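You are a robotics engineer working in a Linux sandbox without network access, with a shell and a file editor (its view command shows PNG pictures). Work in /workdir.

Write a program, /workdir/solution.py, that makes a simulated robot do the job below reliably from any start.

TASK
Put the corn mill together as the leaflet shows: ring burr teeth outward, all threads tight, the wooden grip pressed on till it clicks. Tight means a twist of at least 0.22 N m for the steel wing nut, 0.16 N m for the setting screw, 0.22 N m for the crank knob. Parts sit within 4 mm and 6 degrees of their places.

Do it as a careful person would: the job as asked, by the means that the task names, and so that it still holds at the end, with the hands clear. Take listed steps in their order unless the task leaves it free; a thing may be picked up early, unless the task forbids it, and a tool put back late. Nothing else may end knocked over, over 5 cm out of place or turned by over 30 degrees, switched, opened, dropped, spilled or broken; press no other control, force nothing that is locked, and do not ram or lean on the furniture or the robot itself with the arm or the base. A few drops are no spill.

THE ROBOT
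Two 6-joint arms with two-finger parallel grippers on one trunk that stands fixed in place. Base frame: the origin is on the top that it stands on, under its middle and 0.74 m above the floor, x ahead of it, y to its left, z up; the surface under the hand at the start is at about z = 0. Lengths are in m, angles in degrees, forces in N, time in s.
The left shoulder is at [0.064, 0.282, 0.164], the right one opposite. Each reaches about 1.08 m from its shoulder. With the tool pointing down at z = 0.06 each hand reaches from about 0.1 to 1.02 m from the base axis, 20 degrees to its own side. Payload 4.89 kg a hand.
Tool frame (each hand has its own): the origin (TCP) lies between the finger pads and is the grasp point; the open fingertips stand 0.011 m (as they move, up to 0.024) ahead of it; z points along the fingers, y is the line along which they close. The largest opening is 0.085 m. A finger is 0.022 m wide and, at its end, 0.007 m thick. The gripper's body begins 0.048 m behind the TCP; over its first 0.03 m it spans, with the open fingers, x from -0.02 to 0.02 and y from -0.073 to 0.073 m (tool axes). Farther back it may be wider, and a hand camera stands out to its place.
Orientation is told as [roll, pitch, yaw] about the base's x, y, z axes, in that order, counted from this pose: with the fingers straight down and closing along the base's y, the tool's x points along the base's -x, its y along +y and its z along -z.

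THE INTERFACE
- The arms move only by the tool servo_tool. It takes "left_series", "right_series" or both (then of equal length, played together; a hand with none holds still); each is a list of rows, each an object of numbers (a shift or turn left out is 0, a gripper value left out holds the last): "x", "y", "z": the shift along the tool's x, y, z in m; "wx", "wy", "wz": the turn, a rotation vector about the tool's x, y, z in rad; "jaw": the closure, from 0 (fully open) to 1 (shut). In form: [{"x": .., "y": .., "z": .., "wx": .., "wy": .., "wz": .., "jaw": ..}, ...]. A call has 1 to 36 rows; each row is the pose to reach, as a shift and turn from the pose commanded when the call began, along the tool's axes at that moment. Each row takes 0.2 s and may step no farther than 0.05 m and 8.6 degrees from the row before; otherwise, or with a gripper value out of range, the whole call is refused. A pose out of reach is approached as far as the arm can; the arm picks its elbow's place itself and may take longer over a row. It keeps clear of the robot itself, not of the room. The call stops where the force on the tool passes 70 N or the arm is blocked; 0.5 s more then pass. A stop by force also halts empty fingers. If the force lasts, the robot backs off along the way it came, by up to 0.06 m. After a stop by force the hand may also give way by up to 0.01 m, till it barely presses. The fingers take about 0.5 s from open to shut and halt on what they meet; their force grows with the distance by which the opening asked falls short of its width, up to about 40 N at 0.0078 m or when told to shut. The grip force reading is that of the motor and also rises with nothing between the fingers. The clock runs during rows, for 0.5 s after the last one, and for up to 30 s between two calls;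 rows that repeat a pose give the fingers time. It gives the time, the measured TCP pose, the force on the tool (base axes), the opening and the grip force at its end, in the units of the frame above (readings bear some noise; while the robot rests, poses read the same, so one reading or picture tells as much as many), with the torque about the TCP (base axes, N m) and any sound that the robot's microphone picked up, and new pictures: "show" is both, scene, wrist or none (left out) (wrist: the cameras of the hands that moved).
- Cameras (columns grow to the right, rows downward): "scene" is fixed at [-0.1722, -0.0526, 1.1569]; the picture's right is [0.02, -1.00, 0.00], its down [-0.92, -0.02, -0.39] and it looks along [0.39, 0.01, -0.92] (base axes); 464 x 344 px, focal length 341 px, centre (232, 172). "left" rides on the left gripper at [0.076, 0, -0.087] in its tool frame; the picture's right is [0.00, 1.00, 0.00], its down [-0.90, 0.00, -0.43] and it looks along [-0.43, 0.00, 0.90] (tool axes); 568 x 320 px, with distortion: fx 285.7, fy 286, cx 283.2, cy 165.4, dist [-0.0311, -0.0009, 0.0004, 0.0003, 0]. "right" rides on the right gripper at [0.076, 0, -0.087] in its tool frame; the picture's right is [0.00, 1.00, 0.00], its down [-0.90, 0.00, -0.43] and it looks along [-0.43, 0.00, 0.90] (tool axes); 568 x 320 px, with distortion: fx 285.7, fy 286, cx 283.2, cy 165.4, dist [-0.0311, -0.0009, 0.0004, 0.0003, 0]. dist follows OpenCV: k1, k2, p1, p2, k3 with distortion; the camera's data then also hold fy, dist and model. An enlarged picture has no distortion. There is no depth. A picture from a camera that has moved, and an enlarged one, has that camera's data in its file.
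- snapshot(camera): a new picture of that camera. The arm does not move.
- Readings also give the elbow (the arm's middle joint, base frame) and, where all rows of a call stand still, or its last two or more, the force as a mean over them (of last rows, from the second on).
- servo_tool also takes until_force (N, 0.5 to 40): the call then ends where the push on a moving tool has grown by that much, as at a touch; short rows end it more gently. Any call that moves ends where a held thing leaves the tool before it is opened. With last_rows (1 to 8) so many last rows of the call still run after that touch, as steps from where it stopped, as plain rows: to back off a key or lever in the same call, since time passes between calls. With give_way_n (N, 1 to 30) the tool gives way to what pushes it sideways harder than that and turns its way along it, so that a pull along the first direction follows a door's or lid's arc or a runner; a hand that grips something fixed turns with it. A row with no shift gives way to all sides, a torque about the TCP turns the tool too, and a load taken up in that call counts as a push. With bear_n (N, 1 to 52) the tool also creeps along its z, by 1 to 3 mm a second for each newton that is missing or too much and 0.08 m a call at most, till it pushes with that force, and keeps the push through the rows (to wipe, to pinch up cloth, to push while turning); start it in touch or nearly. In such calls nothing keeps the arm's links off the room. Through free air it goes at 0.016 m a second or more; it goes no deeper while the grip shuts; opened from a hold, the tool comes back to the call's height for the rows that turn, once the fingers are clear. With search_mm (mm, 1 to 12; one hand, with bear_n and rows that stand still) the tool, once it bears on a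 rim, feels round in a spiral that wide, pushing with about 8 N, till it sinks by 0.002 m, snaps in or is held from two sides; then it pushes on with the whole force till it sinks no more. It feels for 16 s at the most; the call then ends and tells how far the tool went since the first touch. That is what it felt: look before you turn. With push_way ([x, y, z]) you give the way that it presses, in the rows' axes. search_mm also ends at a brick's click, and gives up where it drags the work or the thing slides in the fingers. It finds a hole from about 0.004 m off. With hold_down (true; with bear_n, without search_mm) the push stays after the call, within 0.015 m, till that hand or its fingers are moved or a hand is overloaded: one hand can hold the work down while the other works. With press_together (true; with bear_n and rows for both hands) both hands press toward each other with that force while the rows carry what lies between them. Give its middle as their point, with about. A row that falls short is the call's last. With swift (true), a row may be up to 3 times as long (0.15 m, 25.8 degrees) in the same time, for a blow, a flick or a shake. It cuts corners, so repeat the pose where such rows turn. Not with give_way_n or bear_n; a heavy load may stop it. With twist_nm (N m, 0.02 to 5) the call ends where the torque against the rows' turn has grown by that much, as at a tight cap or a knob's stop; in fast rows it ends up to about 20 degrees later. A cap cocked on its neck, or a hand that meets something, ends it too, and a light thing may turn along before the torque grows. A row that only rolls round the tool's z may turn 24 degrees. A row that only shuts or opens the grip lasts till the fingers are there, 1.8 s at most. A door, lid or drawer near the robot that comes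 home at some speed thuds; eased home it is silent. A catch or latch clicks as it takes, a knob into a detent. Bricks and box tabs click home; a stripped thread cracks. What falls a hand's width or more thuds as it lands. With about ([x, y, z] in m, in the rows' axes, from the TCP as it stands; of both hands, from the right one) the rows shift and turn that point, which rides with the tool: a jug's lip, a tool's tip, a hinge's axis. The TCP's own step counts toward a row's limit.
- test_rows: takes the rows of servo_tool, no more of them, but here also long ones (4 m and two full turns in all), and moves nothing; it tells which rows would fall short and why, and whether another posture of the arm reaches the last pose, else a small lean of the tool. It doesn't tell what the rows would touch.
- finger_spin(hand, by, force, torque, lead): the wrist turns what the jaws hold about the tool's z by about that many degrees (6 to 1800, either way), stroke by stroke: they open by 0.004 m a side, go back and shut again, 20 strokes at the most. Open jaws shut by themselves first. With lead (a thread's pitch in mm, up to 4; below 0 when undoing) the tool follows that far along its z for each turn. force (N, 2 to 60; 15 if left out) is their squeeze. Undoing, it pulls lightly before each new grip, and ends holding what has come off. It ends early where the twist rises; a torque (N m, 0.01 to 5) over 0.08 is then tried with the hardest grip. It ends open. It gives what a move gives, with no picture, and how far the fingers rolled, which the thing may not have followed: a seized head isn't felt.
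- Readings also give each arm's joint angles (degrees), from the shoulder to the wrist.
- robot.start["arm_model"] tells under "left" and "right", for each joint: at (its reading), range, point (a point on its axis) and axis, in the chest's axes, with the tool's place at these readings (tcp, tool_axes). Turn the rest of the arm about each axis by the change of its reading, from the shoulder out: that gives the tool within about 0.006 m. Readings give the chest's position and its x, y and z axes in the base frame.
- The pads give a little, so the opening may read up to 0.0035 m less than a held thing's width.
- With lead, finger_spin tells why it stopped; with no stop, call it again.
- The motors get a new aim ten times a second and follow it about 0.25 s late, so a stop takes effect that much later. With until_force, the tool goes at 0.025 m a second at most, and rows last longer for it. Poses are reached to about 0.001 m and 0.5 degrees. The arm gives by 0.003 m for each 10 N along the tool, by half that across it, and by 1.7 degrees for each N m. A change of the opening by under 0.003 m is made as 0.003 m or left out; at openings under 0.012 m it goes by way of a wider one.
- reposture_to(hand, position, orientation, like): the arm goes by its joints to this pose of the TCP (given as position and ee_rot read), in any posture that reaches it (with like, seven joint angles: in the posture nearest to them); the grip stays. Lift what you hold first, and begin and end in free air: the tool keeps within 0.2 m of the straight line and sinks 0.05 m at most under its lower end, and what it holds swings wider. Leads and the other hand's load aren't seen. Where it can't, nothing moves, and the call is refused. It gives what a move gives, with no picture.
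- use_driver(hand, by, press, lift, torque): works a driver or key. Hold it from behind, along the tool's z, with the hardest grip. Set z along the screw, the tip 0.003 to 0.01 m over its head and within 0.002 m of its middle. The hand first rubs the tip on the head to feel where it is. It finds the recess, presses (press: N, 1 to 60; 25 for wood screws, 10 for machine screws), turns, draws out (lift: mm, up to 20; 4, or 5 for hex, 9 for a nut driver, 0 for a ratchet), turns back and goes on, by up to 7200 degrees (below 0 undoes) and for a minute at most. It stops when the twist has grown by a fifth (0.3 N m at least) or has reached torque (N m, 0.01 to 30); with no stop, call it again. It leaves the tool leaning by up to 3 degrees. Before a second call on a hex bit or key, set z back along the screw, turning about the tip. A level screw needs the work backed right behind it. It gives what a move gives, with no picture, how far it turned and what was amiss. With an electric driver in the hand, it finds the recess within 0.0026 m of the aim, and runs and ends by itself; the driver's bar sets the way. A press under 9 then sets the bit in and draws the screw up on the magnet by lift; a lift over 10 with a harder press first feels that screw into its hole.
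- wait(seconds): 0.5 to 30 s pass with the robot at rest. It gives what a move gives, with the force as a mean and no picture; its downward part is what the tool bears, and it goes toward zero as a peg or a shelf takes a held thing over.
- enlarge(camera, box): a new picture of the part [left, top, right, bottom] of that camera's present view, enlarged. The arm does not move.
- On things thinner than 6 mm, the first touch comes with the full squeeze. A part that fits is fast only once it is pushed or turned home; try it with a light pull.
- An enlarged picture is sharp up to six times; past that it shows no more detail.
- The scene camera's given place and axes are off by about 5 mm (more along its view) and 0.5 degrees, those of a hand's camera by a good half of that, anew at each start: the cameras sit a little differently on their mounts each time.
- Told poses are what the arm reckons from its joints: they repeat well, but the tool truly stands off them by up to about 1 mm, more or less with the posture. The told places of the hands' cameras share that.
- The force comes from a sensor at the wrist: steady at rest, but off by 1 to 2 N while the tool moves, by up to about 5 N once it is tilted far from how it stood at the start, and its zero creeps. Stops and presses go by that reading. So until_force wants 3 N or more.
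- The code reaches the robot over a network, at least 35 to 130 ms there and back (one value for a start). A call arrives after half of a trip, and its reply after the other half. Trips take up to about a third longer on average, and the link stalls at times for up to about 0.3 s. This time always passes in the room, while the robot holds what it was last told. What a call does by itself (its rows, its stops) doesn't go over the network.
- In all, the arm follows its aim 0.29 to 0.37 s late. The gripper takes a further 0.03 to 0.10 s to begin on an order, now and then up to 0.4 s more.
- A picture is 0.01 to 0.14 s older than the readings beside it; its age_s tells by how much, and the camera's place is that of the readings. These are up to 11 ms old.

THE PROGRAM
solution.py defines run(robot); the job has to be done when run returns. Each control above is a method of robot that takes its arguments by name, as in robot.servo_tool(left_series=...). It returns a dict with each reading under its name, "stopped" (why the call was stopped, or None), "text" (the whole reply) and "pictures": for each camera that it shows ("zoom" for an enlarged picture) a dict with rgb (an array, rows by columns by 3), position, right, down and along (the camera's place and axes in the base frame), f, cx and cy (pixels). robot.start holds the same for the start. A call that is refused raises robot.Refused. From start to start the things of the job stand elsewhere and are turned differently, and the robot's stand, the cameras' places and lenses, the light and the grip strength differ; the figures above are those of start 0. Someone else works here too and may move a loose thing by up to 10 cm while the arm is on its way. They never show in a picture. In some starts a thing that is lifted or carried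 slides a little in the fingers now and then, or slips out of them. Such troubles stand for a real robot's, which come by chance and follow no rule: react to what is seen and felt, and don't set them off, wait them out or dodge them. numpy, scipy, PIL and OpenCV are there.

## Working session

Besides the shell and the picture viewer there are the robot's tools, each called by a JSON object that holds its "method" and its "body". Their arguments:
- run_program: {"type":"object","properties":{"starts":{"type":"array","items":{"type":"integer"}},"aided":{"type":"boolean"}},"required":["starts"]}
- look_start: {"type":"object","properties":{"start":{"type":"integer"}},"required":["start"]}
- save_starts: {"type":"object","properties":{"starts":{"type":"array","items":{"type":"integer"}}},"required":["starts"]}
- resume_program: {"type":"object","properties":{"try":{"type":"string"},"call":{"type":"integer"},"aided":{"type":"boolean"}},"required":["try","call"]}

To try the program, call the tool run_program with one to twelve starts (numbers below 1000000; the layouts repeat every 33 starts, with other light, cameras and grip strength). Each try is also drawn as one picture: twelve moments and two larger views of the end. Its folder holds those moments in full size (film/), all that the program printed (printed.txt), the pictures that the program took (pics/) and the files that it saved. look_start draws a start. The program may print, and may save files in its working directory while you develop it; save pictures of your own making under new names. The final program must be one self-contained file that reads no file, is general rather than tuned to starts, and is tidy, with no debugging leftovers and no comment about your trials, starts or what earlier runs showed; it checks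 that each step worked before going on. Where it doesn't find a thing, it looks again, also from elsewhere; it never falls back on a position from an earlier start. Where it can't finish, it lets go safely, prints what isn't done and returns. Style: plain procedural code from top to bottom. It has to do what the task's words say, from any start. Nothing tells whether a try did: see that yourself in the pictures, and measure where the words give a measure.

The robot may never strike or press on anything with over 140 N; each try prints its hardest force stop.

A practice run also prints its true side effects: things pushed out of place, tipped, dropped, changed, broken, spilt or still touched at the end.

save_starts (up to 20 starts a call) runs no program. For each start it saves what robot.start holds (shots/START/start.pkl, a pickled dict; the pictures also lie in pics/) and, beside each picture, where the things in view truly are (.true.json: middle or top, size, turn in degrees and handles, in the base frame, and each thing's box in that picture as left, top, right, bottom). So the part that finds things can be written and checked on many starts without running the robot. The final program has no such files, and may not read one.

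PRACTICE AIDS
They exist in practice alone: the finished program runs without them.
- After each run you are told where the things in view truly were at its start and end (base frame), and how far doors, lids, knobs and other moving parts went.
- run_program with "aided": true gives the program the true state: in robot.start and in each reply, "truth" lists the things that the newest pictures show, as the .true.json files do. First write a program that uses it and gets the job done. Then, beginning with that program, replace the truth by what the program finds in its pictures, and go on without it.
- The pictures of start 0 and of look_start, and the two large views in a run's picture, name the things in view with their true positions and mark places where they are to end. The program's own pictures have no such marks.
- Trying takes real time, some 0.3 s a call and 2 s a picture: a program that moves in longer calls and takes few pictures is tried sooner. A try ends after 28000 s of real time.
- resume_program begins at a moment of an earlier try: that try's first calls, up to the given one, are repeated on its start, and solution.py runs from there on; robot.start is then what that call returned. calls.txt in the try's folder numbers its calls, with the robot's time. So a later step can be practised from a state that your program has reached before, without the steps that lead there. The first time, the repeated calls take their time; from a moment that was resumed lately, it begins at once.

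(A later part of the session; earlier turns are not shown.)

```bash
cd /workdir/dev && cat s0_head.py s1_shapes.py s2_fit.py
```

```text
"""Puts the corn mill together: the right arm works at the burr end, the left at the crank end.

Poses are 4 x 4 matrices in the base frame (metres); shapes are given in millimetres.
Things are found by fitting the edges of their shapes to the hand cameras' pictures.
"""
import warnings

import cv2
import numpy as np
from scipy.spatial.transform import Rotation

MM = 0.001
X, Y, Z = np.eye(3)
HANDS = ("left", "right")


class Trouble(Exception):
    """A step did not work."""


# ---------------------------------------------------------------- poses

def shift(x=0.0, y=0.0, z=0.0):
    pose = np.eye(4)
    pose[:3, 3] = x, y, z
    return pose


def turn(axis, degrees):
    pose = np.eye(4)
    pose[:3, :3] = Rotation.from_rotvec(np.radians(degrees) * np.asarray(axis)).as_matrix()
    return pose


def frame(origin, z_axis, x_hint):
    z_axis = unit(z_axis)
    y_axis = unit(np.cross(z_axis, x_hint))
    pose = shift(*origin)
    pose[:3, :3] = np.column_stack([np.cross(y_axis, z_axis), y_axis, z_axis])
    return pose


def from_steps(six):
    pose = shift(*six[:3])
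    pose[:3, :3] = Rotation.from_rotvec(six[3:]).as_matrix()
    return pose


def to_steps(pose):
    return np.r_[pose[:3, 3], Rotation.from_matrix(pose[:3, :3]).as_rotvec()]


def inverse(pose):
    return np.linalg.inv(pose)


def apply(pose, points):
    return np.asarray(points) @ pose[:3, :3].T + pose[:3, 3]


def length(vectors):
    return np.linalg.norm(vectors, axis=-1)


def unit(vectors):
    vectors = np.asarray(vectors, float)
    return vectors / np.maximum(length(vectors), 1e-12)[..., None]


def gap(a, b):
    """Distance (m) and angle (degrees) between two poses."""
    steps = to_steps(inverse(a) @ b)
    return length(steps[:3]), np.degrees(length(steps[3:]))


def wrap(degrees, period=360):
    return (degrees + period / 2) % period - period / 2


def heading(vector):
    return np.degrees(np.arctan2(vector[1], vector[0]))


# ---------------------------------------------------------------- shapes

def tube(z0, z1, r0, r1=None, bore=0.0, bore1=None, pose=np.eye(4), rims=(1, 1)):
    """A piece of a cone or cylinder about z; rims says at which ends an edge shows."""
    r1 = r0 if r1 is None else r1
    bore1 = bore if bore1 is None else bore1
    reach = max(r0, r1) * MM
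    return {"z": np.array([z0, z1]) * MM, "r": np.array([r0, r1]) * MM,
            "bore": np.array([bore, bore1]) * MM, "pose": pose, "rims": rims,
            "corners": reach * np.array([[1, 1], [-1, 1], [-1, -1], [1, -1]])}


def prism(corners, z0, z1, pose=np.eye(4), hollow=False):
    """A convex outline (anticlockwise) drawn along z; a hollow one has edges but hides nothing."""
    return {"z": np.array([z0, z1]) * MM, "corners": np.array(corners) * MM, "pose": pose,
            "hollow": hollow}


def box(x0, x1, y0, y1, z0, z1, pose=np.eye(4), hollow=False):
    return prism([(x1, y1), (x0, y1), (x0, y0), (x1, y0)], z0, z1, pose, hollow)


def wings(scale, half_thickness):
    outline = scale * np.array([(7, 3), (12.5, 4.3), (20, 12), (19, 18), (15, 20), (11, 19.5), (5, 10)])
    return [prism(outline, -half_thickness, half_thickness, turn(Z, side) @ turn(X, 90))
            for side in (0, 180)]


# The mill's frame lies in the face of its flange, z along the axis toward the burr end, x up.
# A part's frame lies in the face that goes on first, z pointing away from the mill.
AXIS_HEIGHT = 135 * MM
STUDS = (shift(y=-62 * MM), shift(y=62 * MM))
THROAT = shift(z=-56.6 * MM) @ turn(Y, 90)
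CRANK_PIN = shift(x=-95 * MM)
SHAPES = {
    "mill": [tube(0, 9.4, 25.3, bore=22.3), tube(-7, 0, 49.8), tube(-99.7, -7, 27, rims=(1, 0)),
             tube(-122.6, -99.7, 16.7, bore=9, rims=(1, 0)),
             tube(0, 52.1, 30, bore=25.7, pose=THROAT, rims=(0, 1)),
             box(-10, 10, -72, 72, -6.7, -0.3), box(-133.2, -125.2, -53.7, 53.7, -104.3, 13),
             tube(-103, -28, 16, pose=shift(z=-45 * MM) @ turn(Y, 90), rims=(0, 0)),
             *[tube(0, 50.4, 7.9, 6.9, pose=stud) for stud in STUDS],
             *[tube(50.4, 76, 2.7, pose=stud, rims=(0, 1)) for stud in STUDS]],
    "ring": [tube(0, 9, 45.9, bore=26.8)],
    "auger": [tube(-65.6, -49, 3.8, rims=(1, 0)), box(-5.2, 5.2, -5.2, 5.2, -47, -35.7),
              tube(-35.7, 0, 8, rims=(1, 0)), tube(0, 5, 18, 20), tube(5, 96.6, 13, rims=(0, 0)),
              tube(96.6, 100, 20), box(-6.8, 6.8, -6.8, 6.8, 100, 121)],
    "hub": [tube(0, 7.2, 45.9), tube(7.2, 27.1, 14.9)],
    "yoke": [box(-14, 14, -73.8, 73.8, 0, 7.5), tube(7.5, 18.8, 11, bore=5.5),
             *[tube(7.49, 7.5, 3.65, pose=stud, rims=(0, 1)) for stud in STUDS]],
    "nut": [tube(0, 8.7, 7.2, 6.85, bore=3.25), *wings(0.86, 1.6)],
    "screw": [tube(-28, 0, 3.4, rims=(1, 0)), tube(0, 3, 8.45, rims=(1, 0)),
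              tube(3, 12.1, 8.45, 5.8, rims=(0, 1)), *wings(1.0, 1.8)],
    "crank": [tube(0, 13.7, 16), box(-5.5, 5.5, -5.5, 5.5, 13.7, 13.7, hollow=True),
              box(-95, 0, -7.5, 7.5, 2, 10), tube(0, 13.5, 14, pose=CRANK_PIN),
              tube(13.5, 58, 4.9, pose=CRANK_PIN)],
    "knob": [tube(0, 6, 9, rims=(1, 0)), tube(6, 19.8, 11, bore=4.2),
             *[tube(6, 18.8, 6.9, pose=turn(Z, lobe) @ shift(x=12.5 * MM)) for lobe in (0, 120, 240)]],
    "grip": [tube(0, 25, 12.5, 14.5, bore=5.5, rims=(1, 0)), tube(25, 48, 14.5, rims=(0, 0)),
             tube(48, 66, 14.5, 13.6, rims=(0, 0)), tube(66, 71.1, 13.6, 8.5, rims=(0, 1))],
    "hopper": [tube(0, 15, 22.4, bore=20, rims=(1, 0)), tube(15, 18, 24, bore=20, rims=(0, 1)),
               tube(18, 77.7, 26, 60, bore=24, bore1=56.2, rims=(0, 0)), tube(77.7, 90, 60, bore=56.2)],
    "block": [box(-30, 30, -30, 30, 0, 36), tube(35.99, 36, 4.9, rims=(0, 1))],
    "leaflet": [prism([(-96, 0), (96, 0), (42, 265)], -210, 210, turn(X, 90))],
}


def shape_of(name):
    return SHAPES[kind_of(name)]


def kind_of(name):
    return name.split()[0]


def fingertip(opening):
    """How far (m) the fingertips stand ahead of the TCP at this opening (m)."""
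    return (np.sqrt(57.15 ** 2 - (opening / MM / 2 - 4.9) ** 2) - 43) * 0.95 * MM + 11 * MM


def finger_shape(opening):
    inner, tip = opening / MM / 2, fingertip(opening) / MM
    pad = [(inner, tip), (inner, tip - 40), (inner + 24, tip - 40), (inner + 7, tip)]
    across = turn(Z, 90) @ turn(X, 90)
    return [solid for side in (0, 180) for solid in (
        prism(pad, -11, 11, turn(Z, side) @ across),
        box(-20, 20, inner, inner + 31, -78, tip - 38, turn(Z, side)))]


def distance_to(points, shape, pose):
    """Roughly how far points lie outside a shape (below 0: inside)."""
    nearest = np.full(points.shape[:-1], np.inf)
    for solid in shape:
        local, z = apply(inverse(pose @ solid["pose"]), points), solid["z"]
        if "r" in solid:
            radius = length(local[..., :2])
            aside = radius - np.interp(local[..., 2], z, solid["r"])
            if solid["bore"].any():
                aside = np.maximum(aside, np.interp(local[..., 2], z, solid["bore"]) - radius)
        else:
            normals = unit(np.roll(solid["corners"], -1, axis=0) - solid["corners"])[:, ::-1] * [1, -1]
            aside = (local[..., :2] @ normals.T - (normals * solid["corners"]).sum(1)).max(-1)
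        beyond = np.maximum(z[0] - local[..., 2], local[..., 2] - z[1])
        nearest = np.minimum(nearest, np.hypot(aside.clip(0), beyond.clip(0))
                             + np.maximum(aside, beyond).clip(max=0))
    return nearest


# ---------------------------------------------------------------- edges of shapes

def line_points(a, b, spacing):
    count = int(length(b - a) / spacing + 0.5)
    share = (np.arange(count)[:, None] + 0.5) / max(count, 1)
    return np.hstack([a + share * (b - a), np.tile(unit(b - a), (count, 1))])


def circle_points(radius, z, spacing):
    angle = np.linspace(0, 2 * np.pi, max(10, int(2 * np.pi * radius / spacing)), endpoint=False)
    cos, sin = np.cos(angle), np.sin(angle)
    return np.column_stack([radius * cos, radius * sin, z + 0 * cos, -sin, cos, 0 * cos])


def edge_points(shape, eye, spacing):
    """Points and tangents of a shape's edges and outlines as seen from eye, in its own frame."""
    found = []
    for solid in shape:
        z, pieces = solid["z"], [np.zeros((0, 6))]
        if "r" in solid:
            for end in np.flatnonzero(solid["rims"]):
                pieces += [circle_points(r, z[end], spacing)
                           for r in (solid["r"][end], solid["bore"][end]) if r > 0]
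            seen_from, r = apply(inverse(solid["pose"]), eye), solid["r"]
            at_eye = r[0] + (r[1] - r[0]) * (seen_from[2] - z[0]) / (z[1] - z[0])
            cosine = at_eye / max(length(seen_from[:2]), 1e-9)
            for side in (-1, 1) if abs(cosine) < 1 else ():
                angle = np.radians(heading(seen_from)) + side * np.arccos(cosine)
                ends = np.column_stack([r * np.cos(angle), r * np.sin(angle), z])
                pieces.append(line_points(ends[0], ends[1], spacing))
        else:
            for a, b in zip(solid["corners"], np.roll(solid["corners"], 1, axis=0)):
                pieces += [line_points(np.r_[a, end], np.r_[b, end], spacing) for end in set(z)]
                pieces.append(line_points(np.r_[a, z[0]], np.r_[a, z[1]], spacing))
        pieces = np.vstack(pieces)
        found.append(np.hstack([apply(solid["pose"], pieces[:, :3]),
                                pieces[:, 3:] @ solid["pose"][:3, :3].T]))
    found = np.vstack(found)
    return found[:, :3], found[:, 3:]


def hidden(points, eye, things):
    """Which points are hidden from eye by things, a list of (shape, pose)."""
    slack = 0.15 * MM
    result = np.zeros(len(points), bool)
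    for shape, pose in things:
        for solid in shape:
            if solid.get("hollow"):
                continue
            to_solid = inverse(pose @ solid["pose"])
            start = apply(to_solid, points)
            way = apply(to_solid, eye) - start
            corners, z = solid["corners"], solid["z"]
            side = unit(np.roll(corners, -1, axis=0) - corners)
            normals = np.vstack([np.column_stack([side[:, 1], -side[:, 0], 0 * side[:, 0]]), -Z, Z])
            limits = np.r_[(normals[:-2, :2] * corners).sum(1), -z[0], z[1]] - slack
            rate = way @ normals.T + 1e-12
            share = (limits - start @ normals.T) / rate
            enter = np.where(rate < 0, share, 0).max(1).clip(0)
            leave = np.where(rate > 0, share, 1).min(1).clip(max=1)
            hit = np.flatnonzero(enter < leave)
            if "r" in solid and len(hit):
                share = np.linspace(enter[hit], leave[hit], 12)
                probe = start[hit] + share[..., None] * way[hit]
                radius = length(probe[..., :2])
                inside = radius < np.interp(probe[..., 2], z, solid["r"]) - slack
                walled = radius > np.interp(probe[..., 2], z, solid["bore"]) + slack
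                hit = hit[inside.any(0) & walled.any(0)]
            result[hit] = True
    return result


# ---------------------------------------------------------------- fitting shapes to pictures

def camera_pose(view):
    return view["told"] @ view["mount"]["error"]


def project(view, points, camera=None):
    local = apply(inverse(camera_pose(view) if camera is None else camera), points)
    return view["f"] * local[..., :2] / np.maximum(local[..., 2:], 1e-3) + view["centre"]


def pixel_size(view, point):
    return max(apply(inverse(camera_pose(view)), point)[2], 0.05) / view["f"]


def in_picture(view, pixels, margin=3):
    size = np.array(view["rgb"].shape[1::-1])
    return ((pixels > margin) & (pixels < size - 1 - margin)).all(-1)


def sample(image, pixels):
    pixels = pixels.astype(np.float32)
    return cv2.remap(image, pixels[..., 0], pixels[..., 1], cv2.INTER_LINEAR)


def contrast_map(view, blur):
    """Per pixel, the products gx gx, gx gy and gy gy of the brightness and colour gradients."""
    if blur not in view["maps"]:
        red, green, blue = np.log(view["rgb"].astype(np.float32) + 25).transpose(2, 0, 1)
        layers = np.dstack([(red + green + blue) / 3, 2 * (red - green), 0.7 * (green - blue)])
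        layers = cv2.GaussianBlur(layers, (0, 0), blur) * (np.hypot(blur, 1) / 8)
        gx, gy = cv2.Sobel(layers, -1, 1, 0), cv2.Sobel(layers, -1, 0, 1)
        view["maps"][blur] = np.dstack([(gx * gx).sum(2), (gx * gy).sum(2),
                                        (gy * gy).sum(2)]).astype(np.float32)
    return view["maps"][blur]


def edge_strength(view, pixels, normals, blur):
    """Contrast across an edge with these normals, less the contrast along it."""
    xx, xy, yy = np.moveaxis(sample(contrast_map(view, blur), pixels), -1, 0)
    nx, ny = normals[..., 0], normals[..., 1]
    across = xx * nx * nx + 2 * xy * nx * ny + yy * ny * ny
    return np.sqrt((across - 3 * (xx + yy - across)).clip(0))


def visible_edges(view, shape, pose, others=(), step=4.0):
    """The shape's edge points that the view can see, with their pixels and normals there."""
    eye = camera_pose(view)[:3, 3]
    spacing = step * pixel_size(view, pose[:3, 3])
    points, tangents = edge_points(shape, apply(inverse(pose), eye), spacing)
    world = apply(pose, points)
    pixels = project(view, world)
    keep = np.flatnonzero(in_picture(view, pixels))
    keep = keep[~hidden(world[keep], eye, [(shape, pose), *view["fingers"], *others])]
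    along = unit(project(view, apply(pose, points[keep] + 1e-4 * tangents[keep])) - pixels[keep])
    return points[keep], pixels[keep], along[:, ::-1] * [1, -1]


def edge_candidates(view, pixels, normals, reach):
    """Offsets (pixels) and weights of the picture's edges along each normal."""
    steps = np.arange(-int(reach) - 2, int(reach) + 2.1, 0.5)
    strength = edge_strength(view, pixels[:, None] + steps[:, None] * normals[:, None],
                             normals[:, None], 0.9)
    before, middle, after = strength[:, :-2], strength[:, 1:-1], strength[:, 2:]
    peak = (middle > before) & (middle >= after) & (middle > 0.012)
    offsets = steps[1:-1] + 0.25 * (after - before) / np.maximum(2 * middle - before - after, 1e-9)
    return offsets * peak, peak * middle ** 2 / (middle ** 2 + 0.05 ** 2)


def small_motions(pose):
    return [pose @ from_steps(1e-5 * step) for step in np.eye(6)]


def fit(views, shape, pose, play, others=(), reach=3.0, mounts=()):
    """Moves pose till the shape's edges lie on those in the views.

    play is how far the pose may be off: mm along and degrees about its own x, y and z.
    reach (mm) is how far edges are looked for. The errors of the cameras' mounts that are
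    listed are fitted too. Gives the pose and the share of the edges that were found.
    """
    play = np.r_[play, [3, 3, 3, 0.4, 0.4, 0.4] * len(mounts)]
    stiffness = (np.maximum(play, 1e-4) * np.resize([MM] * 3 + [np.pi / 180] * 3, len(play))) ** -2
    moved = np.zeros(len(play))
    for width in reach * MM * np.array([1, 0.6, 0.35, 0.2, 0.1, 0]):
        terms = []
        for view in views:
            points, pixels, normals = visible_edges(view, shape, pose, others)
            if len(points) < 3:
                continue
            spread = max(width / pixel_size(view, pose[:3, 3]), 1.0)
            slopes = [project(view, apply(near, points)) for near in small_motions(pose)]
            for mount in mounts:
                slopes += [project(view, apply(pose, points), near) if mount is view["mount"]
                           else pixels for near in small_motions(camera_pose(view))]
            slopes = ((np.array(slopes) - pixels) * normals).sum(2).T / 1e-5
            terms.append((slopes, spread, *edge_candidates(view, pixels, normals, 2 * spread)))
        if not terms:
            return pose, 0.0
        step = np.zeros(len(play))
        for _ in range(8):
            matrix, pull, found = np.diag(stiffness), -stiffness * moved, []
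            for slopes, spread, offsets, weights in terms:
                weights = weights * np.exp(-0.5 * ((offsets - (slopes @ step)[:, None]) / spread) ** 2)
                total = weights.sum(1)
                target = (weights * offsets).sum(1) / (total + 1e-9)
                trust = total / (total + 0.15) / (2 * spread) ** 2
                matrix += slopes.T @ (slopes * trust[:, None])
                pull += slopes.T @ (trust * target)
                found.append(total / (total + 0.15) * 1.15)
            step = np.linalg.solve(matrix, pull)
        moved += step
        pose = pose @ from_steps(step[:6])
        for mount, change in zip(mounts, step[6:].reshape(-1, 6)):
            mount["error"] = mount["error"] @ from_steps(change)
    return pose, float(np.concatenate(found).clip(max=1).mean())
```

```bash
cd /workdir/dev && cat s3_arm.py
```

```text
# ---------------------------------------------------------------- the arms and the room they need

# robot, its newest readings, the cameras' mount errors, the poses of the things (things),
# what each hand holds with its pose in the tool's frame (held) and the parts on the mill (fitted)
state = {}

UPPER_ARM, FOREARM, WRIST_SIDE, WRIST_LINK, HAND_LENGTH = 0.425, 0.3922, 0.134, 0.0997, 0.242
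JOINTS_LOW = np.array([-120, -80, 0, 15, -60, -150, -170])
JOINTS_HIGH = np.array([140, 90, 0, 155, 230, 150, 170])
WIDE_OPEN = 85 * MM
MAST = np.array([(0, 0, 0.05, 0.055), (0.045, 0, 0.085, 0.035), (-0.08, 0, 0.085, 0.04),
                 *[(-0.3 * up, -0.06 * up, 0.1 + up, 0.035) for up in np.arange(0.04, 0.7, 0.05)]])


def side_of(hand):
    return 1 if hand == "right" else -1


def other(hand):
    return "left" if hand == "right" else "right"


def arm_base(hand):
    return np.array([0.06, -0.42 * side_of(hand), 0.164])


def reading(hand, name):
    return np.array(state["readings"][f"{hand}_{name}"], float)


def joints(hand):
    return reading(hand, "joint angles")


def opening_of(hand):
    return float(reading(hand, "grip_width"))


def tool_pose(hand):
    pose = shift(*reading(hand, "position"))
    pose[:3, :3] = Rotation.from_euler("xyz", reading(hand, "ee_rot"), degrees=True).as_matrix()
    return pose @ turn(Y, 180)


def arm_frames(hand, angles):
    """For rows of joint angles: the tool's poses, and balls (x, y, z, radius) that cover the arm."""
    pan, lift, _, elbow, pitch, bend, roll = np.radians(np.atleast_2d(angles)).T[..., None]
    side = side_of(hand)
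    ahead, aside = np.cos(pan) * X + side * np.sin(pan) * Y, side * np.cos(pan) * Y - np.sin(pan) * X
    slopes = (lift, lift + elbow, lift + elbow - pitch + np.pi / 2, lift + elbow - pitch + np.pi)
    upper, fore, link, down = [ahead * np.sin(slope) + Z * np.cos(slope) for slope in slopes]
    base = arm_base(hand) + 0 * ahead
    middle = base + UPPER_ARM * upper
    wrist = middle + FOREARM * fore
    centre = wrist + WRIST_SIDE * aside + WRIST_LINK * link
    along = np.cos(bend) * aside + np.sin(bend) * down
    across = -np.cos(roll) * link - side * np.sin(roll) * np.cross(along, link)
    tool = np.tile(np.eye(4), (len(pan), 1, 1))
    tool[:, :3] = np.stack([across, np.cross(along, across), along, centre + HAND_LENGTH * along], -1)
    balls = [(base - 0.12 * Z, 0.078), (base, 0.066), (base + 0.08 * aside, 0.062),
             (base + 0.15 * aside, 0.062),
             *[(base + 0.138 * aside + far * upper, 0.052) for far in np.arange(0.08, 0.4, 0.068)],
             *[(middle + far * aside, 0.062) for far in (0.15, 0.075, 0)],
             *[(middle + far * fore, 0.044) for far in np.arange(0.08, 0.36, 0.062)],
             *[(wrist + far * aside, 0.046) for far in (-0.015, 0.06)],
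             *[(centre - far * link, 0.046) for far in (0.12, 0.065)],
             *[(centre + far * along, 0.044) for far in (-0.02, 0.03, 0.08)]]
    return tool, np.stack([np.column_stack([at, np.full(len(at), size)]) for at, size in balls], 1)


def hand_balls(opening):
    """Balls that cover the gripper and its camera, in the tool's frame."""
    inner, tip = opening / MM / 2, fingertip(opening) / MM
    balls = [(0, 0, -125, 41), (0, 0, -104, 38), (79, 0, -99, 29), (50, 0, -128, 20)]
    for y in (-1, 1):
        balls += [(0, y * 18, -70, 22), (0, y * (inner + 13), tip - 54, 20), (0, y * 42, -76, 20)]
        balls += [(x * (11 - size), y * (inner + size), tip - back, size) for x in (-1, 0, 1)
                  for back, size in ((3.6, 3.6), (10, 4), (18, 6), (29, 10))]
    return np.array(balls) * MM


def postures(hand, pose):
    """The joint angles, within their ranges, that put the tool at pose."""
    side, along = side_of(hand), pose[:3, 2]
    centre = pose[:3, 3] - HAND_LENGTH * along - arm_base(hand)
    if length(centre[:2]) < WRIST_SIDE + 0.02:
        return []
    pan = np.arctan2(side * centre[1], centre[0]) - np.arcsin(WRIST_SIDE / length(centre[:2]))
    ahead, aside = np.cos(pan) * X + side * np.sin(pan) * Y, side * np.cos(pan) * Y - np.sin(pan) * X
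    found = []
    for flip in (1, -1):
        slope = np.arctan2(flip * along @ ahead, flip * along[2]) - np.pi / 2
        link = ahead * np.sin(slope) + Z * np.cos(slope)
        wrist = centre - WRIST_LINK * link
        out, up = wrist @ ahead, wrist[2]
        cosine = (out ** 2 + up ** 2 - UPPER_ARM ** 2 - FOREARM ** 2) / (2 * UPPER_ARM * FOREARM)
        elbow = np.arccos(np.clip(cosine, -1, 1))
        lift = np.arctan2(out, up) - np.arctan2(FOREARM * np.sin(elbow), UPPER_ARM + FOREARM * cosine)
        roll = side * np.arctan2(pose[:3, 0] @ np.cross(link, along), -pose[:3, 0] @ link)
        angles = np.degrees([pan, lift, 0, elbow, lift + elbow - slope + np.pi / 2,
                             flip * np.arccos(np.clip(along @ aside, -1, 1)), roll])
        angles[4] = wrap(angles[4] - 90) + 90
        if (angles >= JOINTS_LOW).all() and (angles <= JOINTS_HIGH).all():
            found.append(angles)
    return found


def ball_gaps(these, those):
    apart = length(these[..., :, None, :3] - those[..., None, :, :3])
    return (apart - these[..., :, None, 3] - those[..., None, :, 3]).min((-1, -2))


def outline_of(name, spacing=8 * MM):
    return edge_points(shape_of(name), X, spacing)[0]


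SIZES = {kind: length(outline_of(kind)).max() for kind in SHAPES}


def room_around(balls, ignore=()):
    """For rows of balls, the least distance to the things that are not to be ignored."""
    room = np.full(balls.shape[:-1], 0.06)
    for name, pose in state["things"].items():
        near = length(balls[..., :3] - pose[:3, 3]) - balls[..., 3] < SIZES[kind_of(name)] + 0.06
        if name not in ignore and near.any():
            shape = shape_of(name) + [tube(0, 100, 20.5)] * (name == "auger")
            room[near] = np.minimum(room[near], distance_to(balls[near][:, :3], shape, pose)
                                    - balls[near][:, 3])
    return room.min(-1)


def placed_balls(tools, balls):
    centres = np.einsum("nij,kj->nki", tools[:, :3, :3], balls[:, :3]) + tools[:, None, :3, 3]
    return np.dstack([centres, np.tile(balls[:, 3], (len(tools), 1))])


def load_balls(load):
    if load is None:
        return np.zeros((0, 4))
    points = apply(load[1], outline_of(load[0]))
    return np.column_stack([points, np.zeros(len(points))])


def clearance(hand, angles, opening, load=None, ignore=(), floor=0.0):
    """For rows of joint angles, the room left round the arm, its hand and its load."""
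    tools, arm = arm_frames(hand, angles)
    end = placed_balls(tools, np.vstack([hand_balls(opening), load_balls(load)]))
    moving = np.concatenate([arm[:, 2:], end], 1)
    wrist_on = moving[:, 16:]
    body = [ball_gaps(wrist_on, arm[:, :12]), ball_gaps(end, arm[:, 12:17]), ball_gaps(moving, MAST)]
    if other(hand) not in ignore:
        far_tool, far_arm = arm_frames(other(hand), joints(other(hand)))
        far_end = placed_balls(far_tool, np.vstack([hand_balls(opening_of(other(hand))),
                                                    load_balls(state["held"][other(hand)])[::4]]))
        body.append(ball_gaps(moving, np.vstack([far_arm[0], far_end[0]])))
    under_shoulder = room_around(arm[:, 2:4] + [0, 0, 0, 0.02], ignore)
    return np.min([np.min(body, 0) - 0.015, (moving[..., 2] - moving[..., 3]).min(1) - floor,
                   room_around(moving[:, 2:], ignore), 10 * under_shoulder], 0)


def between(start, goal, step=3.0):
    return np.linspace(start, goal, int(np.abs(goal - start).max() / step) + 2)


def route(hand, goal):
    """Joint angles that lead clear of everything from where the arm is to goal."""
    start, opening, load = joints(hand), opening_of(hand), state["held"][hand]
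    least = clearance(hand, [start, goal], opening, load).min()
    margin = min(0.025, least - 0.2 * abs(least) - MM)

    def is_clear(a, b):
        steps = between(a, b)
        wrists = arm_frames(hand, steps)[0] @ [0, 0, -HAND_LENGTH, 1]
        pans = np.radians(steps[:, 0])
        out = ((wrists[:, :2] - arm_base(hand)[:2])
               * np.column_stack([np.cos(pans), side_of(hand) * np.sin(pans)])).sum(1)
        return (out.min() > 0.06 and clearance(hand, steps[::5], opening, load).min() > margin
                and clearance(hand, steps, opening, load).min() > margin)

    if is_clear(start, goal):
        return [start, goal]
    dice = np.random.default_rng(0)
    trees = ([[start]], [[goal]])
    for attempt in range(500):
        spread = min(1.0, 0.15 + attempt / 80)
        via = start + (goal - start) * dice.uniform(size=7 if attempt % 2 else 1)
        via = via + spread * dice.normal([0, -15, 0, -25, 0, 0, 0], [30, 20, 0, 25, 30, 25, 25])
        via = via.clip(JOINTS_LOW, JOINTS_HIGH)
        if clearance(hand, via, opening, load)[0] < margin:
            continue
        reached = []
        for tree in trees:
            nearest = sorted(tree[1:], key=lambda path: length(path[-1] - via))[:2]
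            path = next((path for path in [tree[0], *nearest] if is_clear(path[-1], via)), None)
            if path:
                tree.append(path + [via])
                reached.append(path)
        if len(reached) == 2:
            return reached[0] + [via] + reached[1][::-1]
    raise Trouble(f"the {hand} arm finds no clear way")


# ---------------------------------------------------------------- moving

def call(control, **arguments):
    reply = getattr(state["robot"], control)(**arguments)
    state["readings"].update(reply)
    return reply


def aim(hand):
    """The pose that the tool was last told to take."""
    return state["aims"][hand]


def servo(hand, poses, openings=(), **options):
    """One call with a row for each pose; openings (m) go with the first rows."""
    rows = [dict(zip(("x", "y", "z", "wx", "wy", "wz"), to_steps(inverse(aim(hand)) @ pose).tolist()))
            for pose in poses]
    for row, opening in zip(rows, openings):
        row["jaw"] = float(np.clip(1 - opening / WIDE_OPEN, 0, 1))
    reply = call("servo_tool", **{hand + "_series": rows}, **options)
    far, angle = gap(tool_pose(hand), poses[-1])
    reply["short"] = bool(reply["stopped"]) or far > 5 * MM or angle > 3
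    state["aims"][hand] = tool_pose(hand) if reply["short"] or "bear_n" in options else poses[-1]
    return reply


def set_jaws(hand, opening):
    servo(hand, [aim(hand)] * 3, [opening])


def follow(hand, poses, **options):
    """Plays poses as rows, in as few calls as can be, till one falls short."""
    batch = []
    for index, pose in enumerate(poses):
        batch.append(pose)
        if index == len(poses) - 1 or len(batch) == 35 or gap(aim(hand), pose)[1] > 150:
            reply = servo(hand, batch + [pose], **options)
            batch = []
            if reply["short"]:
                break
    return reply


def blend(start, goal, share):
    return start @ from_steps(share * to_steps(inverse(start) @ goal))


def probe(hand, goal, force, speed=0.024):
    """Moves the tool along a straight line till it meets force (N); tells how far from goal it ends."""
    far, angle = gap(aim(hand), goal)
    shares = np.linspace(0, 1, int(max(far / (0.2 * speed), angle / 4)) + 2)[1:]
    follow(hand, [blend(aim(hand), goal, share) for share in shares], until_force=force)
    return gap(aim(hand), goal)[0]


def glide(hand, goal, force=10):
    """Moves the tool along a straight line that is meant to be free."""
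    if probe(hand, goal, force) > 2 * MM:
        raise Trouble(f"the {hand} hand has met something")


def settle(hand, goal, way=None):
    """Moves the tool to goal, and to and fro there to average out the arm's error."""
    way = goal[:3, 2] if way is None else way
    for count, back in enumerate((2 * MM, 0, 2 * MM, 0)):
        glide(hand, shift(*(-back * way)) @ goal)
        state["aims"][hand] = blend(aim(hand), tool_pose(hand), 1 / (count + 1.3))


def travel(hand, goal):
    """Moves the arm to the joint angles goal along a clear route."""
    pace = 0.7 if state["held"][hand] else 1.0
    for _ in range(4):
        if np.abs(joints(hand) - goal).max() < 0.6:
            return
        corners = route(hand, goal)
        angles = np.vstack([between(a, b, 0.5) for a, b in zip(corners, corners[1:])])
        tools = arm_frames(hand, angles)[0]
        turns = Rotation.from_matrix(tools[1:, :3, :3] @ tools[:-1, :3, :3].transpose(0, 2, 1))
        effort = np.max([length(np.diff(tools[:, :3, 3], axis=0)) / (0.042 * pace),
                         np.degrees(turns.magnitude()) / 7.5,
                         np.abs(np.diff(angles, axis=0)).max(1) / 10], 0)
        progress = np.r_[0, np.cumsum(effort)]
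        weights = np.r_[0.3, 0.7, np.ones(max(0, int(progress[-1]) - 1)), 0.7, 0.3]
        marks = np.cumsum(weights) / weights.sum() * progress[-1]
        steps = np.column_stack([np.interp(marks, progress, column) for column in angles.T])
        reply = follow(hand, list(arm_frames(hand, steps)[0]))
        if reply["stopped"]:
            raise Trouble(reply["stopped"])
        far, angle = gap(tool_pose(hand), tools[-1])
        if far < 0.005 and angle < 3 and np.abs(joints(hand) - goal).max() < 25:
            return
    raise Trouble(f"the {hand} arm falls short of its goal")


def effort_to(hand, angles):
    """How far the joints have to turn; a wrist bent backward counts as far."""
    return length((angles - joints(hand)) * [1, 1, 0, 1, 0.6, 0.6, 0.4]) + 250 * (angles[5] < -30)


def has_room(hand, pose, margin):
    """The postures in which the arm has room with its tool at pose."""
    return [angles for angles in postures(hand, pose)
            if clearance(hand, angles, opening_of(hand), state["held"][hand])[0] > margin]


def go_to(hand, *poses, margin=4 * MM):
    """Moves the tool to that one of these poses which is nearest and has room."""
    options = [angles for pose in poses for angles in has_room(hand, pose, margin)]
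    if not options:
        raise Trouble(f"the {hand} arm has no room where it has to go")
    travel(hand, min(options, key=lambda angles: effort_to(hand, angles)))


def park(hand):
    """Raises the arm and swings it as far outward as its shoulder has room."""
    rests = np.array([[pan, -20, 0, 85, 65, 90, 0] for pan in np.arange(25, -46, -5.0)])
    free = clearance(hand, rests, opening_of(hand), ignore=HANDS) > 0.012
    travel(hand, rests[max(0, np.argmin(np.r_[free, False]) - 1)])


# ---------------------------------------------------------------- looking

CAMERA = frame([0.076, 0, -0.087], [-0.431, 0, 0.902], Y)
SIGHT = unit([-0.29, 0, 0.957])


def picture(hand, target, radius):
    """An enlarged picture of what lies within radius of the point target."""
    local = apply(inverse(tool_pose(hand) @ CAMERA), target)
    lens = state["lenses"][hand]
    size = np.array(lens["rgb"].shape[1::-1])
    half = size * np.clip(lens["f"] * radius / local[2] / size[1], 1 / 12, 1 / 2)
    middle = np.clip(lens["f"] * local[:2] / local[2] + [lens["cx"], lens["cy"]], half, size - half)
    corners = [int(round(value)) for value in np.r_[middle - half, middle + half]]
    shot = call("enlarge", camera=hand, box=corners)["pictures"]["zoom"]
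    return {"rgb": shot["rgb"], "told": frame(shot["position"], shot["along"], shot["right"]),
            "f": shot["f"], "centre": np.array([shot["cx"], shot["cy"]]) - 0.5,
            "mount": state["mounts"][hand], "maps": {},
            "robot": np.vstack([MAST, *[arm_frames(each, joints(each))[1][0] for each in HANDS]]),
            "fingers": [(finger_shape(opening_of(each)), tool_pose(each)) for each in HANDS]}


def sighting_pose(eye, target, up):
    """The tool's pose that has its camera at eye, looking at target, on the side up of the hand."""
    return frame(eye, np.subtract(target, eye), up) @ inverse(frame(CAMERA[:3, 3], SIGHT, X))


def look_from(hand, eye, target, up, radius):
    go_to(hand, sighting_pose(eye, target, up), margin=0.015)
    return picture(hand, target, radius)


def begin(robot):
    warnings.filterwarnings("ignore")
    state.update(robot=robot, readings=dict(robot.start), lenses=robot.start["pictures"], things={}, fitted=[],
                 held=dict.fromkeys(HANDS), mounts={hand: {"error": np.eye(4), "views": []} for hand in HANDS})
    state["last seen"] = {}
    state["aims"] = {hand: tool_pose(hand) for hand in HANDS}
```

```bash
cd /workdir/dev && cat s4_find.py s5_look.py
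```

```text
# ---------------------------------------------------------------- finding things on the table

# mean and spread of log red/green, log blue/green and log green, less those of the table
COLOURS = {"steel": ((0.19, 0.16, -0.4), (0.085, 0.16, 2.0)), "table": ((0, 0, 0), (0.06, 0.12, 1.5)),
           "red": ((1.0, 0.08, -0.8), (0.35, 0.2, 1.5)), "wood": ((0.4, -0.17, 0), (0.1, 0.13, 0.8)),
           "brass": ((0.45, -0.7, -0.5), (0.2, 0.3, 1.3)), "paper": ((0.18, 0.13, 0.5), (0.08, 0.12, 0.4))}
COLOUR_OF = {"yoke": "red", "crank": "red", "block": "wood", "grip": "wood", "screw": "brass",
             "leaflet": "paper"}
# the turn about its own z that leaves a thing looking the same (0: any)
PERIOD = {"ring": 0, "hub": 0, "hopper": 0, "grip": 0, "yoke": 180, "nut": 180, "screw": 180,
          "knob": 120, "block": 90, "auger": 90, "crank": 360, "mill": 360, "leaflet": 360}
LYING = frame((0, 0, 0), X, Z)
RESTING = {"mill": shift(z=AXIS_HEIGHT) @ LYING, "auger": shift(z=20 * MM) @ LYING @ turn(Z, -8.8),
           "grip": shift(z=14.5 * MM) @ LYING, "screw": shift(z=8.5 * MM) @ LYING @ turn(Z, 90)}
THINGS = ("mill", "leaflet", "hopper", "yoke", "crank", "block", "grip", "screw", "hub", "ring",
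          "auger", "knob", "nut 1", "nut 2")
CELL = 2.5 * MM


def likeness(view, colour):
    """Per pixel, how well it matches a colour (0 to 1)."""
    if colour not in view["maps"]:
        smooth = cv2.GaussianBlur(view["rgb"].astype(np.float32), (0, 0), 1.0)
        red, green, blue = np.log(smooth + 8).transpose(2, 0, 1)
        tones = np.dstack([red - green, blue - green, green])
        table = tones[..., 0] < np.percentile(tones[..., 0], 10) + 0.06
        mean, spread = COLOURS[colour]
        off = (tones - np.median(tones[table], axis=0) - mean) / spread
        view["maps"][colour] = (1.4 * np.exp(-0.5 * (off ** 2).sum(2)) - 0.1).clip(0, 1).astype(np.float32)
    return view["maps"][colour]


def evidence(view, kind):
    """Per pixel, how much its colour speaks for this kind of thing (-0.5 to 0.5)."""
    if kind in COLOUR_OF and kind != "leaflet":
        return likeness(view, COLOUR_OF[kind]) - 0.5
    return (likeness(view, COLOUR_OF.get(kind, "steel")) - likeness(view, "table")) / 2


def placed(names):
    return [(shape_of(name), state["things"][name]) for name in names if name in state["things"]]


def others_than(name):
    return placed(each for each in state["things"] if each != name)


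def uncovered(view, things):
    """1 for the pixels that show neither the robot nor one of things."""
    mask = np.ones(view["rgb"].shape[:2], np.uint8)
    for shape, pose in [*view["fingers"], *things]:
        for solid in shape:
            points = apply(pose, edge_points([{**solid, "rims": (1, 1)}], X, 3 * MM)[0])
            pixels = project(view, points).clip(-9000, 9000).astype(np.int32)
            cv2.fillConvexPoly(mask, cv2.convexHull(pixels), 0)
    for ball in view["robot"]:
        if apply(inverse(camera_pose(view)), ball[:3])[2] > 0.1:
            cv2.circle(mask, project(view, ball[:3]).astype(int).tolist(),
                       int(ball[3] / pixel_size(view, ball[:3])), 0, -1)
    return cv2.erode(mask, np.ones((5, 5))).astype(np.float32)


def spread_out(points, count):
    return points[np.random.default_rng(0).permutation(len(points))[:count]]


def probe_points(kind, resting):
    """Points in a thing that rests like this, and points just beside it."""
    edges = apply(resting, outline_of(kind, 2 * MM))
    low, high = edges.min(0), edges.max(0)
    step = max(1.5 * MM, (high - low).max() / 50)
    axes = [np.arange(a - 12 * MM, b + 12 * MM, step) for a, b in zip(low, high)]
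    grid = np.stack(np.meshgrid(*axes, indexing="ij"), -1)
    away = distance_to(grid, SHAPES[kind], resting)
    top = (grid[..., 2] - 10 * (away >= 0) - 1000 * away.clip(0)).argmax(2)
    points = np.take_along_axis(grid, top[..., None, None], 2)[:, :, 0]
    nearest = away.min(2)
    return (spread_out(points[nearest < 0], 80),
            spread_out(points[(nearest > 3 * MM) & (nearest < 11 * MM)], 80))


def guesses(kind, views, resting, low, high, things):
    """Where between the corners low and high a thing that rests like this would match in colour."""
    pad = int(SIZES[kind] / CELL) + 8
    size = ((np.subtract(high, low)) / CELL).astype(int)
    masks = [uncovered(view, things) for view in views]
    layers = {}

    def layer(height):
        if height not in layers:
            total = np.zeros((*(size[::-1] + 2 * pad), 2), np.float32)
            plane = np.array([[CELL, 0, low[0] - pad * CELL], [0, CELL, low[1] - pad * CELL],
                              [0, 0, height], [0, 0, 1]])
            for view, mask in zip(views, masks):
                lens = np.vstack([np.column_stack([view["f"] * np.eye(2), view["centre"]]), Z])
                total += cv2.warpPerspective(np.dstack([mask * evidence(view, kind), mask]),
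                                             lens @ inverse(camera_pose(view))[:3] @ plane,
                                             total.shape[1::-1], flags=cv2.WARP_INVERSE_MAP | cv2.INTER_LINEAR)
            layers[height] = total[..., 0] / np.maximum(total[..., 1], 1)
        return layers[height]

    def mean_at(points):
        cells = np.round(points[:, :2] / CELL).astype(int) + pad
        return sum(layer(round(z, 2))[y:y + size[1], x:x + size[0]]
                   for (x, y), z in zip(cells, points[:, 2])) / len(points)

    inside, beside = probe_points(kind, resting)
    period = PERIOD[kind] if abs(resting[2, 2]) > 0.99 else 360
    yaws = np.arange(0, max(period, 1), np.clip(0.6 / SIZES[kind], 6, 20))
    scores = np.array([mean_at(apply(turn(Z, yaw), inside)) - mean_at(apply(turn(Z, yaw), beside))
                       for yaw in yaws])
    found = []
    for _ in range(6):
        index, y, x = np.unravel_index(scores.argmax(), scores.shape)
        found.append((scores[index, y, x],
                      shift(low[0] + x * CELL, low[1] + y * CELL) @ turn(Z, yaws[index]) @ resting))
        alike = np.abs(wrap(yaws - yaws[index], max(period, 1))) < max(period, 1) / 8
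        scores[alike, max(y - 8, 0):y + 9, max(x - 8, 0):x + 9] = -1
    return [(score, pose) for score, pose in found if score > found[0][0] - 0.15]


def play_on_table(pose, slide, yaw, lift=1.0, tilt=1.0):
    upward = pose[2, :3] ** 2
    return np.r_[slide * (1 - upward) + lift * upward, yaw * upward + tilt * (1 - upward)]


def best_view(name, views, pose):
    def worth(view):
        seen = len(visible_edges(view, shape_of(name), pose, others_than(name))[0])
        return seen * unit(camera_pose(view)[:3, 3] - pose[:3, 3])[2] ** 2
    return max(views, key=worth)


def search(name, views, low=(-0.05, -0.62), high=(0.78, 0.68)):
    """The best match for a thing in these views: how sure it is (0 to 1) and its pose."""
    kind, things, found = kind_of(name), others_than(name), []
    for score, pose in guesses(kind, views, RESTING.get(kind, np.eye(4)), low, high, things):
        near = [(shape, at) for shape, at in things if length(at[:2, 3] - pose[:2, 3]) < 0.2]
        pose, share = fit([best_view(name, views, pose)], shape_of(name), pose,
                          play_on_table(pose, 6, 12), near, 5.0)
        found.append((score * share, pose, score, share))
    return sorted(found, key=lambda match: -match[0])


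# ---------------------------------------------------------------- looking round

# where a camera stands, and the place on the table that it looks at
LOOKOUTS = {"right": [((0.20, -0.17), (0.15, -0.27)), ((0.43, -0.30), (0.48, -0.33)), ((0.30, -0.06), (0.27, -0.02))],
            "left": [((0.20, 0.17), (0.15, 0.28)), ((0.40, 0.34), (0.44, 0.35)), ((0.42, 0.04), (0.49, -0.02))]}


def look_out(hand, index):
    eye, target = LOOKOUTS[hand][index]
    return look_from(hand, (*eye, 0.55), (*target, 0), -X, 0.19)


def views_from(hand, sights, target, radius):
    """Pictures of target from those of the sights (eye, up) that the hand can get to."""
    views = []
    for eye, up in sights:
        if has_room(hand, sighting_pose(eye, target, up), 0.015):
            views.append(look_from(hand, eye, target, up, radius))
    return views


def note(name, views, least=0.2, **area):
    """Searches the views for a thing and notes where it is."""
    sureness, pose = search(name, views, **area)[0][:2]
    if sureness > least:
        state["things"][name] = pose
    return sureness > least


def calibrate(hand, views):
    """Fits the mill, and how the hand's camera sits on its mount, to these views and the earlier ones."""
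    mount, mill = state["mounts"][hand], state["things"]["mill"]
    mount["views"] += views
    for reach in (6.0, 2.0):
        mill, share = fit(mount["views"], SHAPES["mill"], mill, play_on_table(mill, 5, 3, 1.0, 0.2),
                          placed(state["fitted"]), reach, [mount])
    if share < 0.5:
        raise Trouble("the mill is not where it seemed to be")
    state["things"]["mill"] = mill


def survey():
    """Finds the mill and the things round it."""
    outermost_first = sorted(HANDS, key=lambda hand: -joints(hand)[0])
    views = [look_out(hand, 0) for hand in outermost_first]
    note("hopper", views, 0.4)
    for hand in HANDS:
        park(other(hand))
        views += [look_out(hand, 1), look_out(hand, 2)]
        if "mill" not in state["things"] and not note("mill", views):
            raise Trouble("the mill is not to be seen")
        middle = apply(state["things"]["mill"], (-0.02, 0, -0.03))
        inward = side_of(hand) * Y
        above = [(middle + (0.03, 0, 0.38), -X), (middle + 0.36 * Z - 0.05 * inward - 0.09 * X, inward - 0.3 * X),
                 (middle + 0.34 * Z - 0.2 * inward, -inward), (middle + 0.28 * Z - 0.22 * inward, Z)]
        close = views_from(hand, above, middle, 0.11)
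        calibrate(hand, close)
        views += close
    for name in THINGS[1:]:
        note(name, views)
    return views
```

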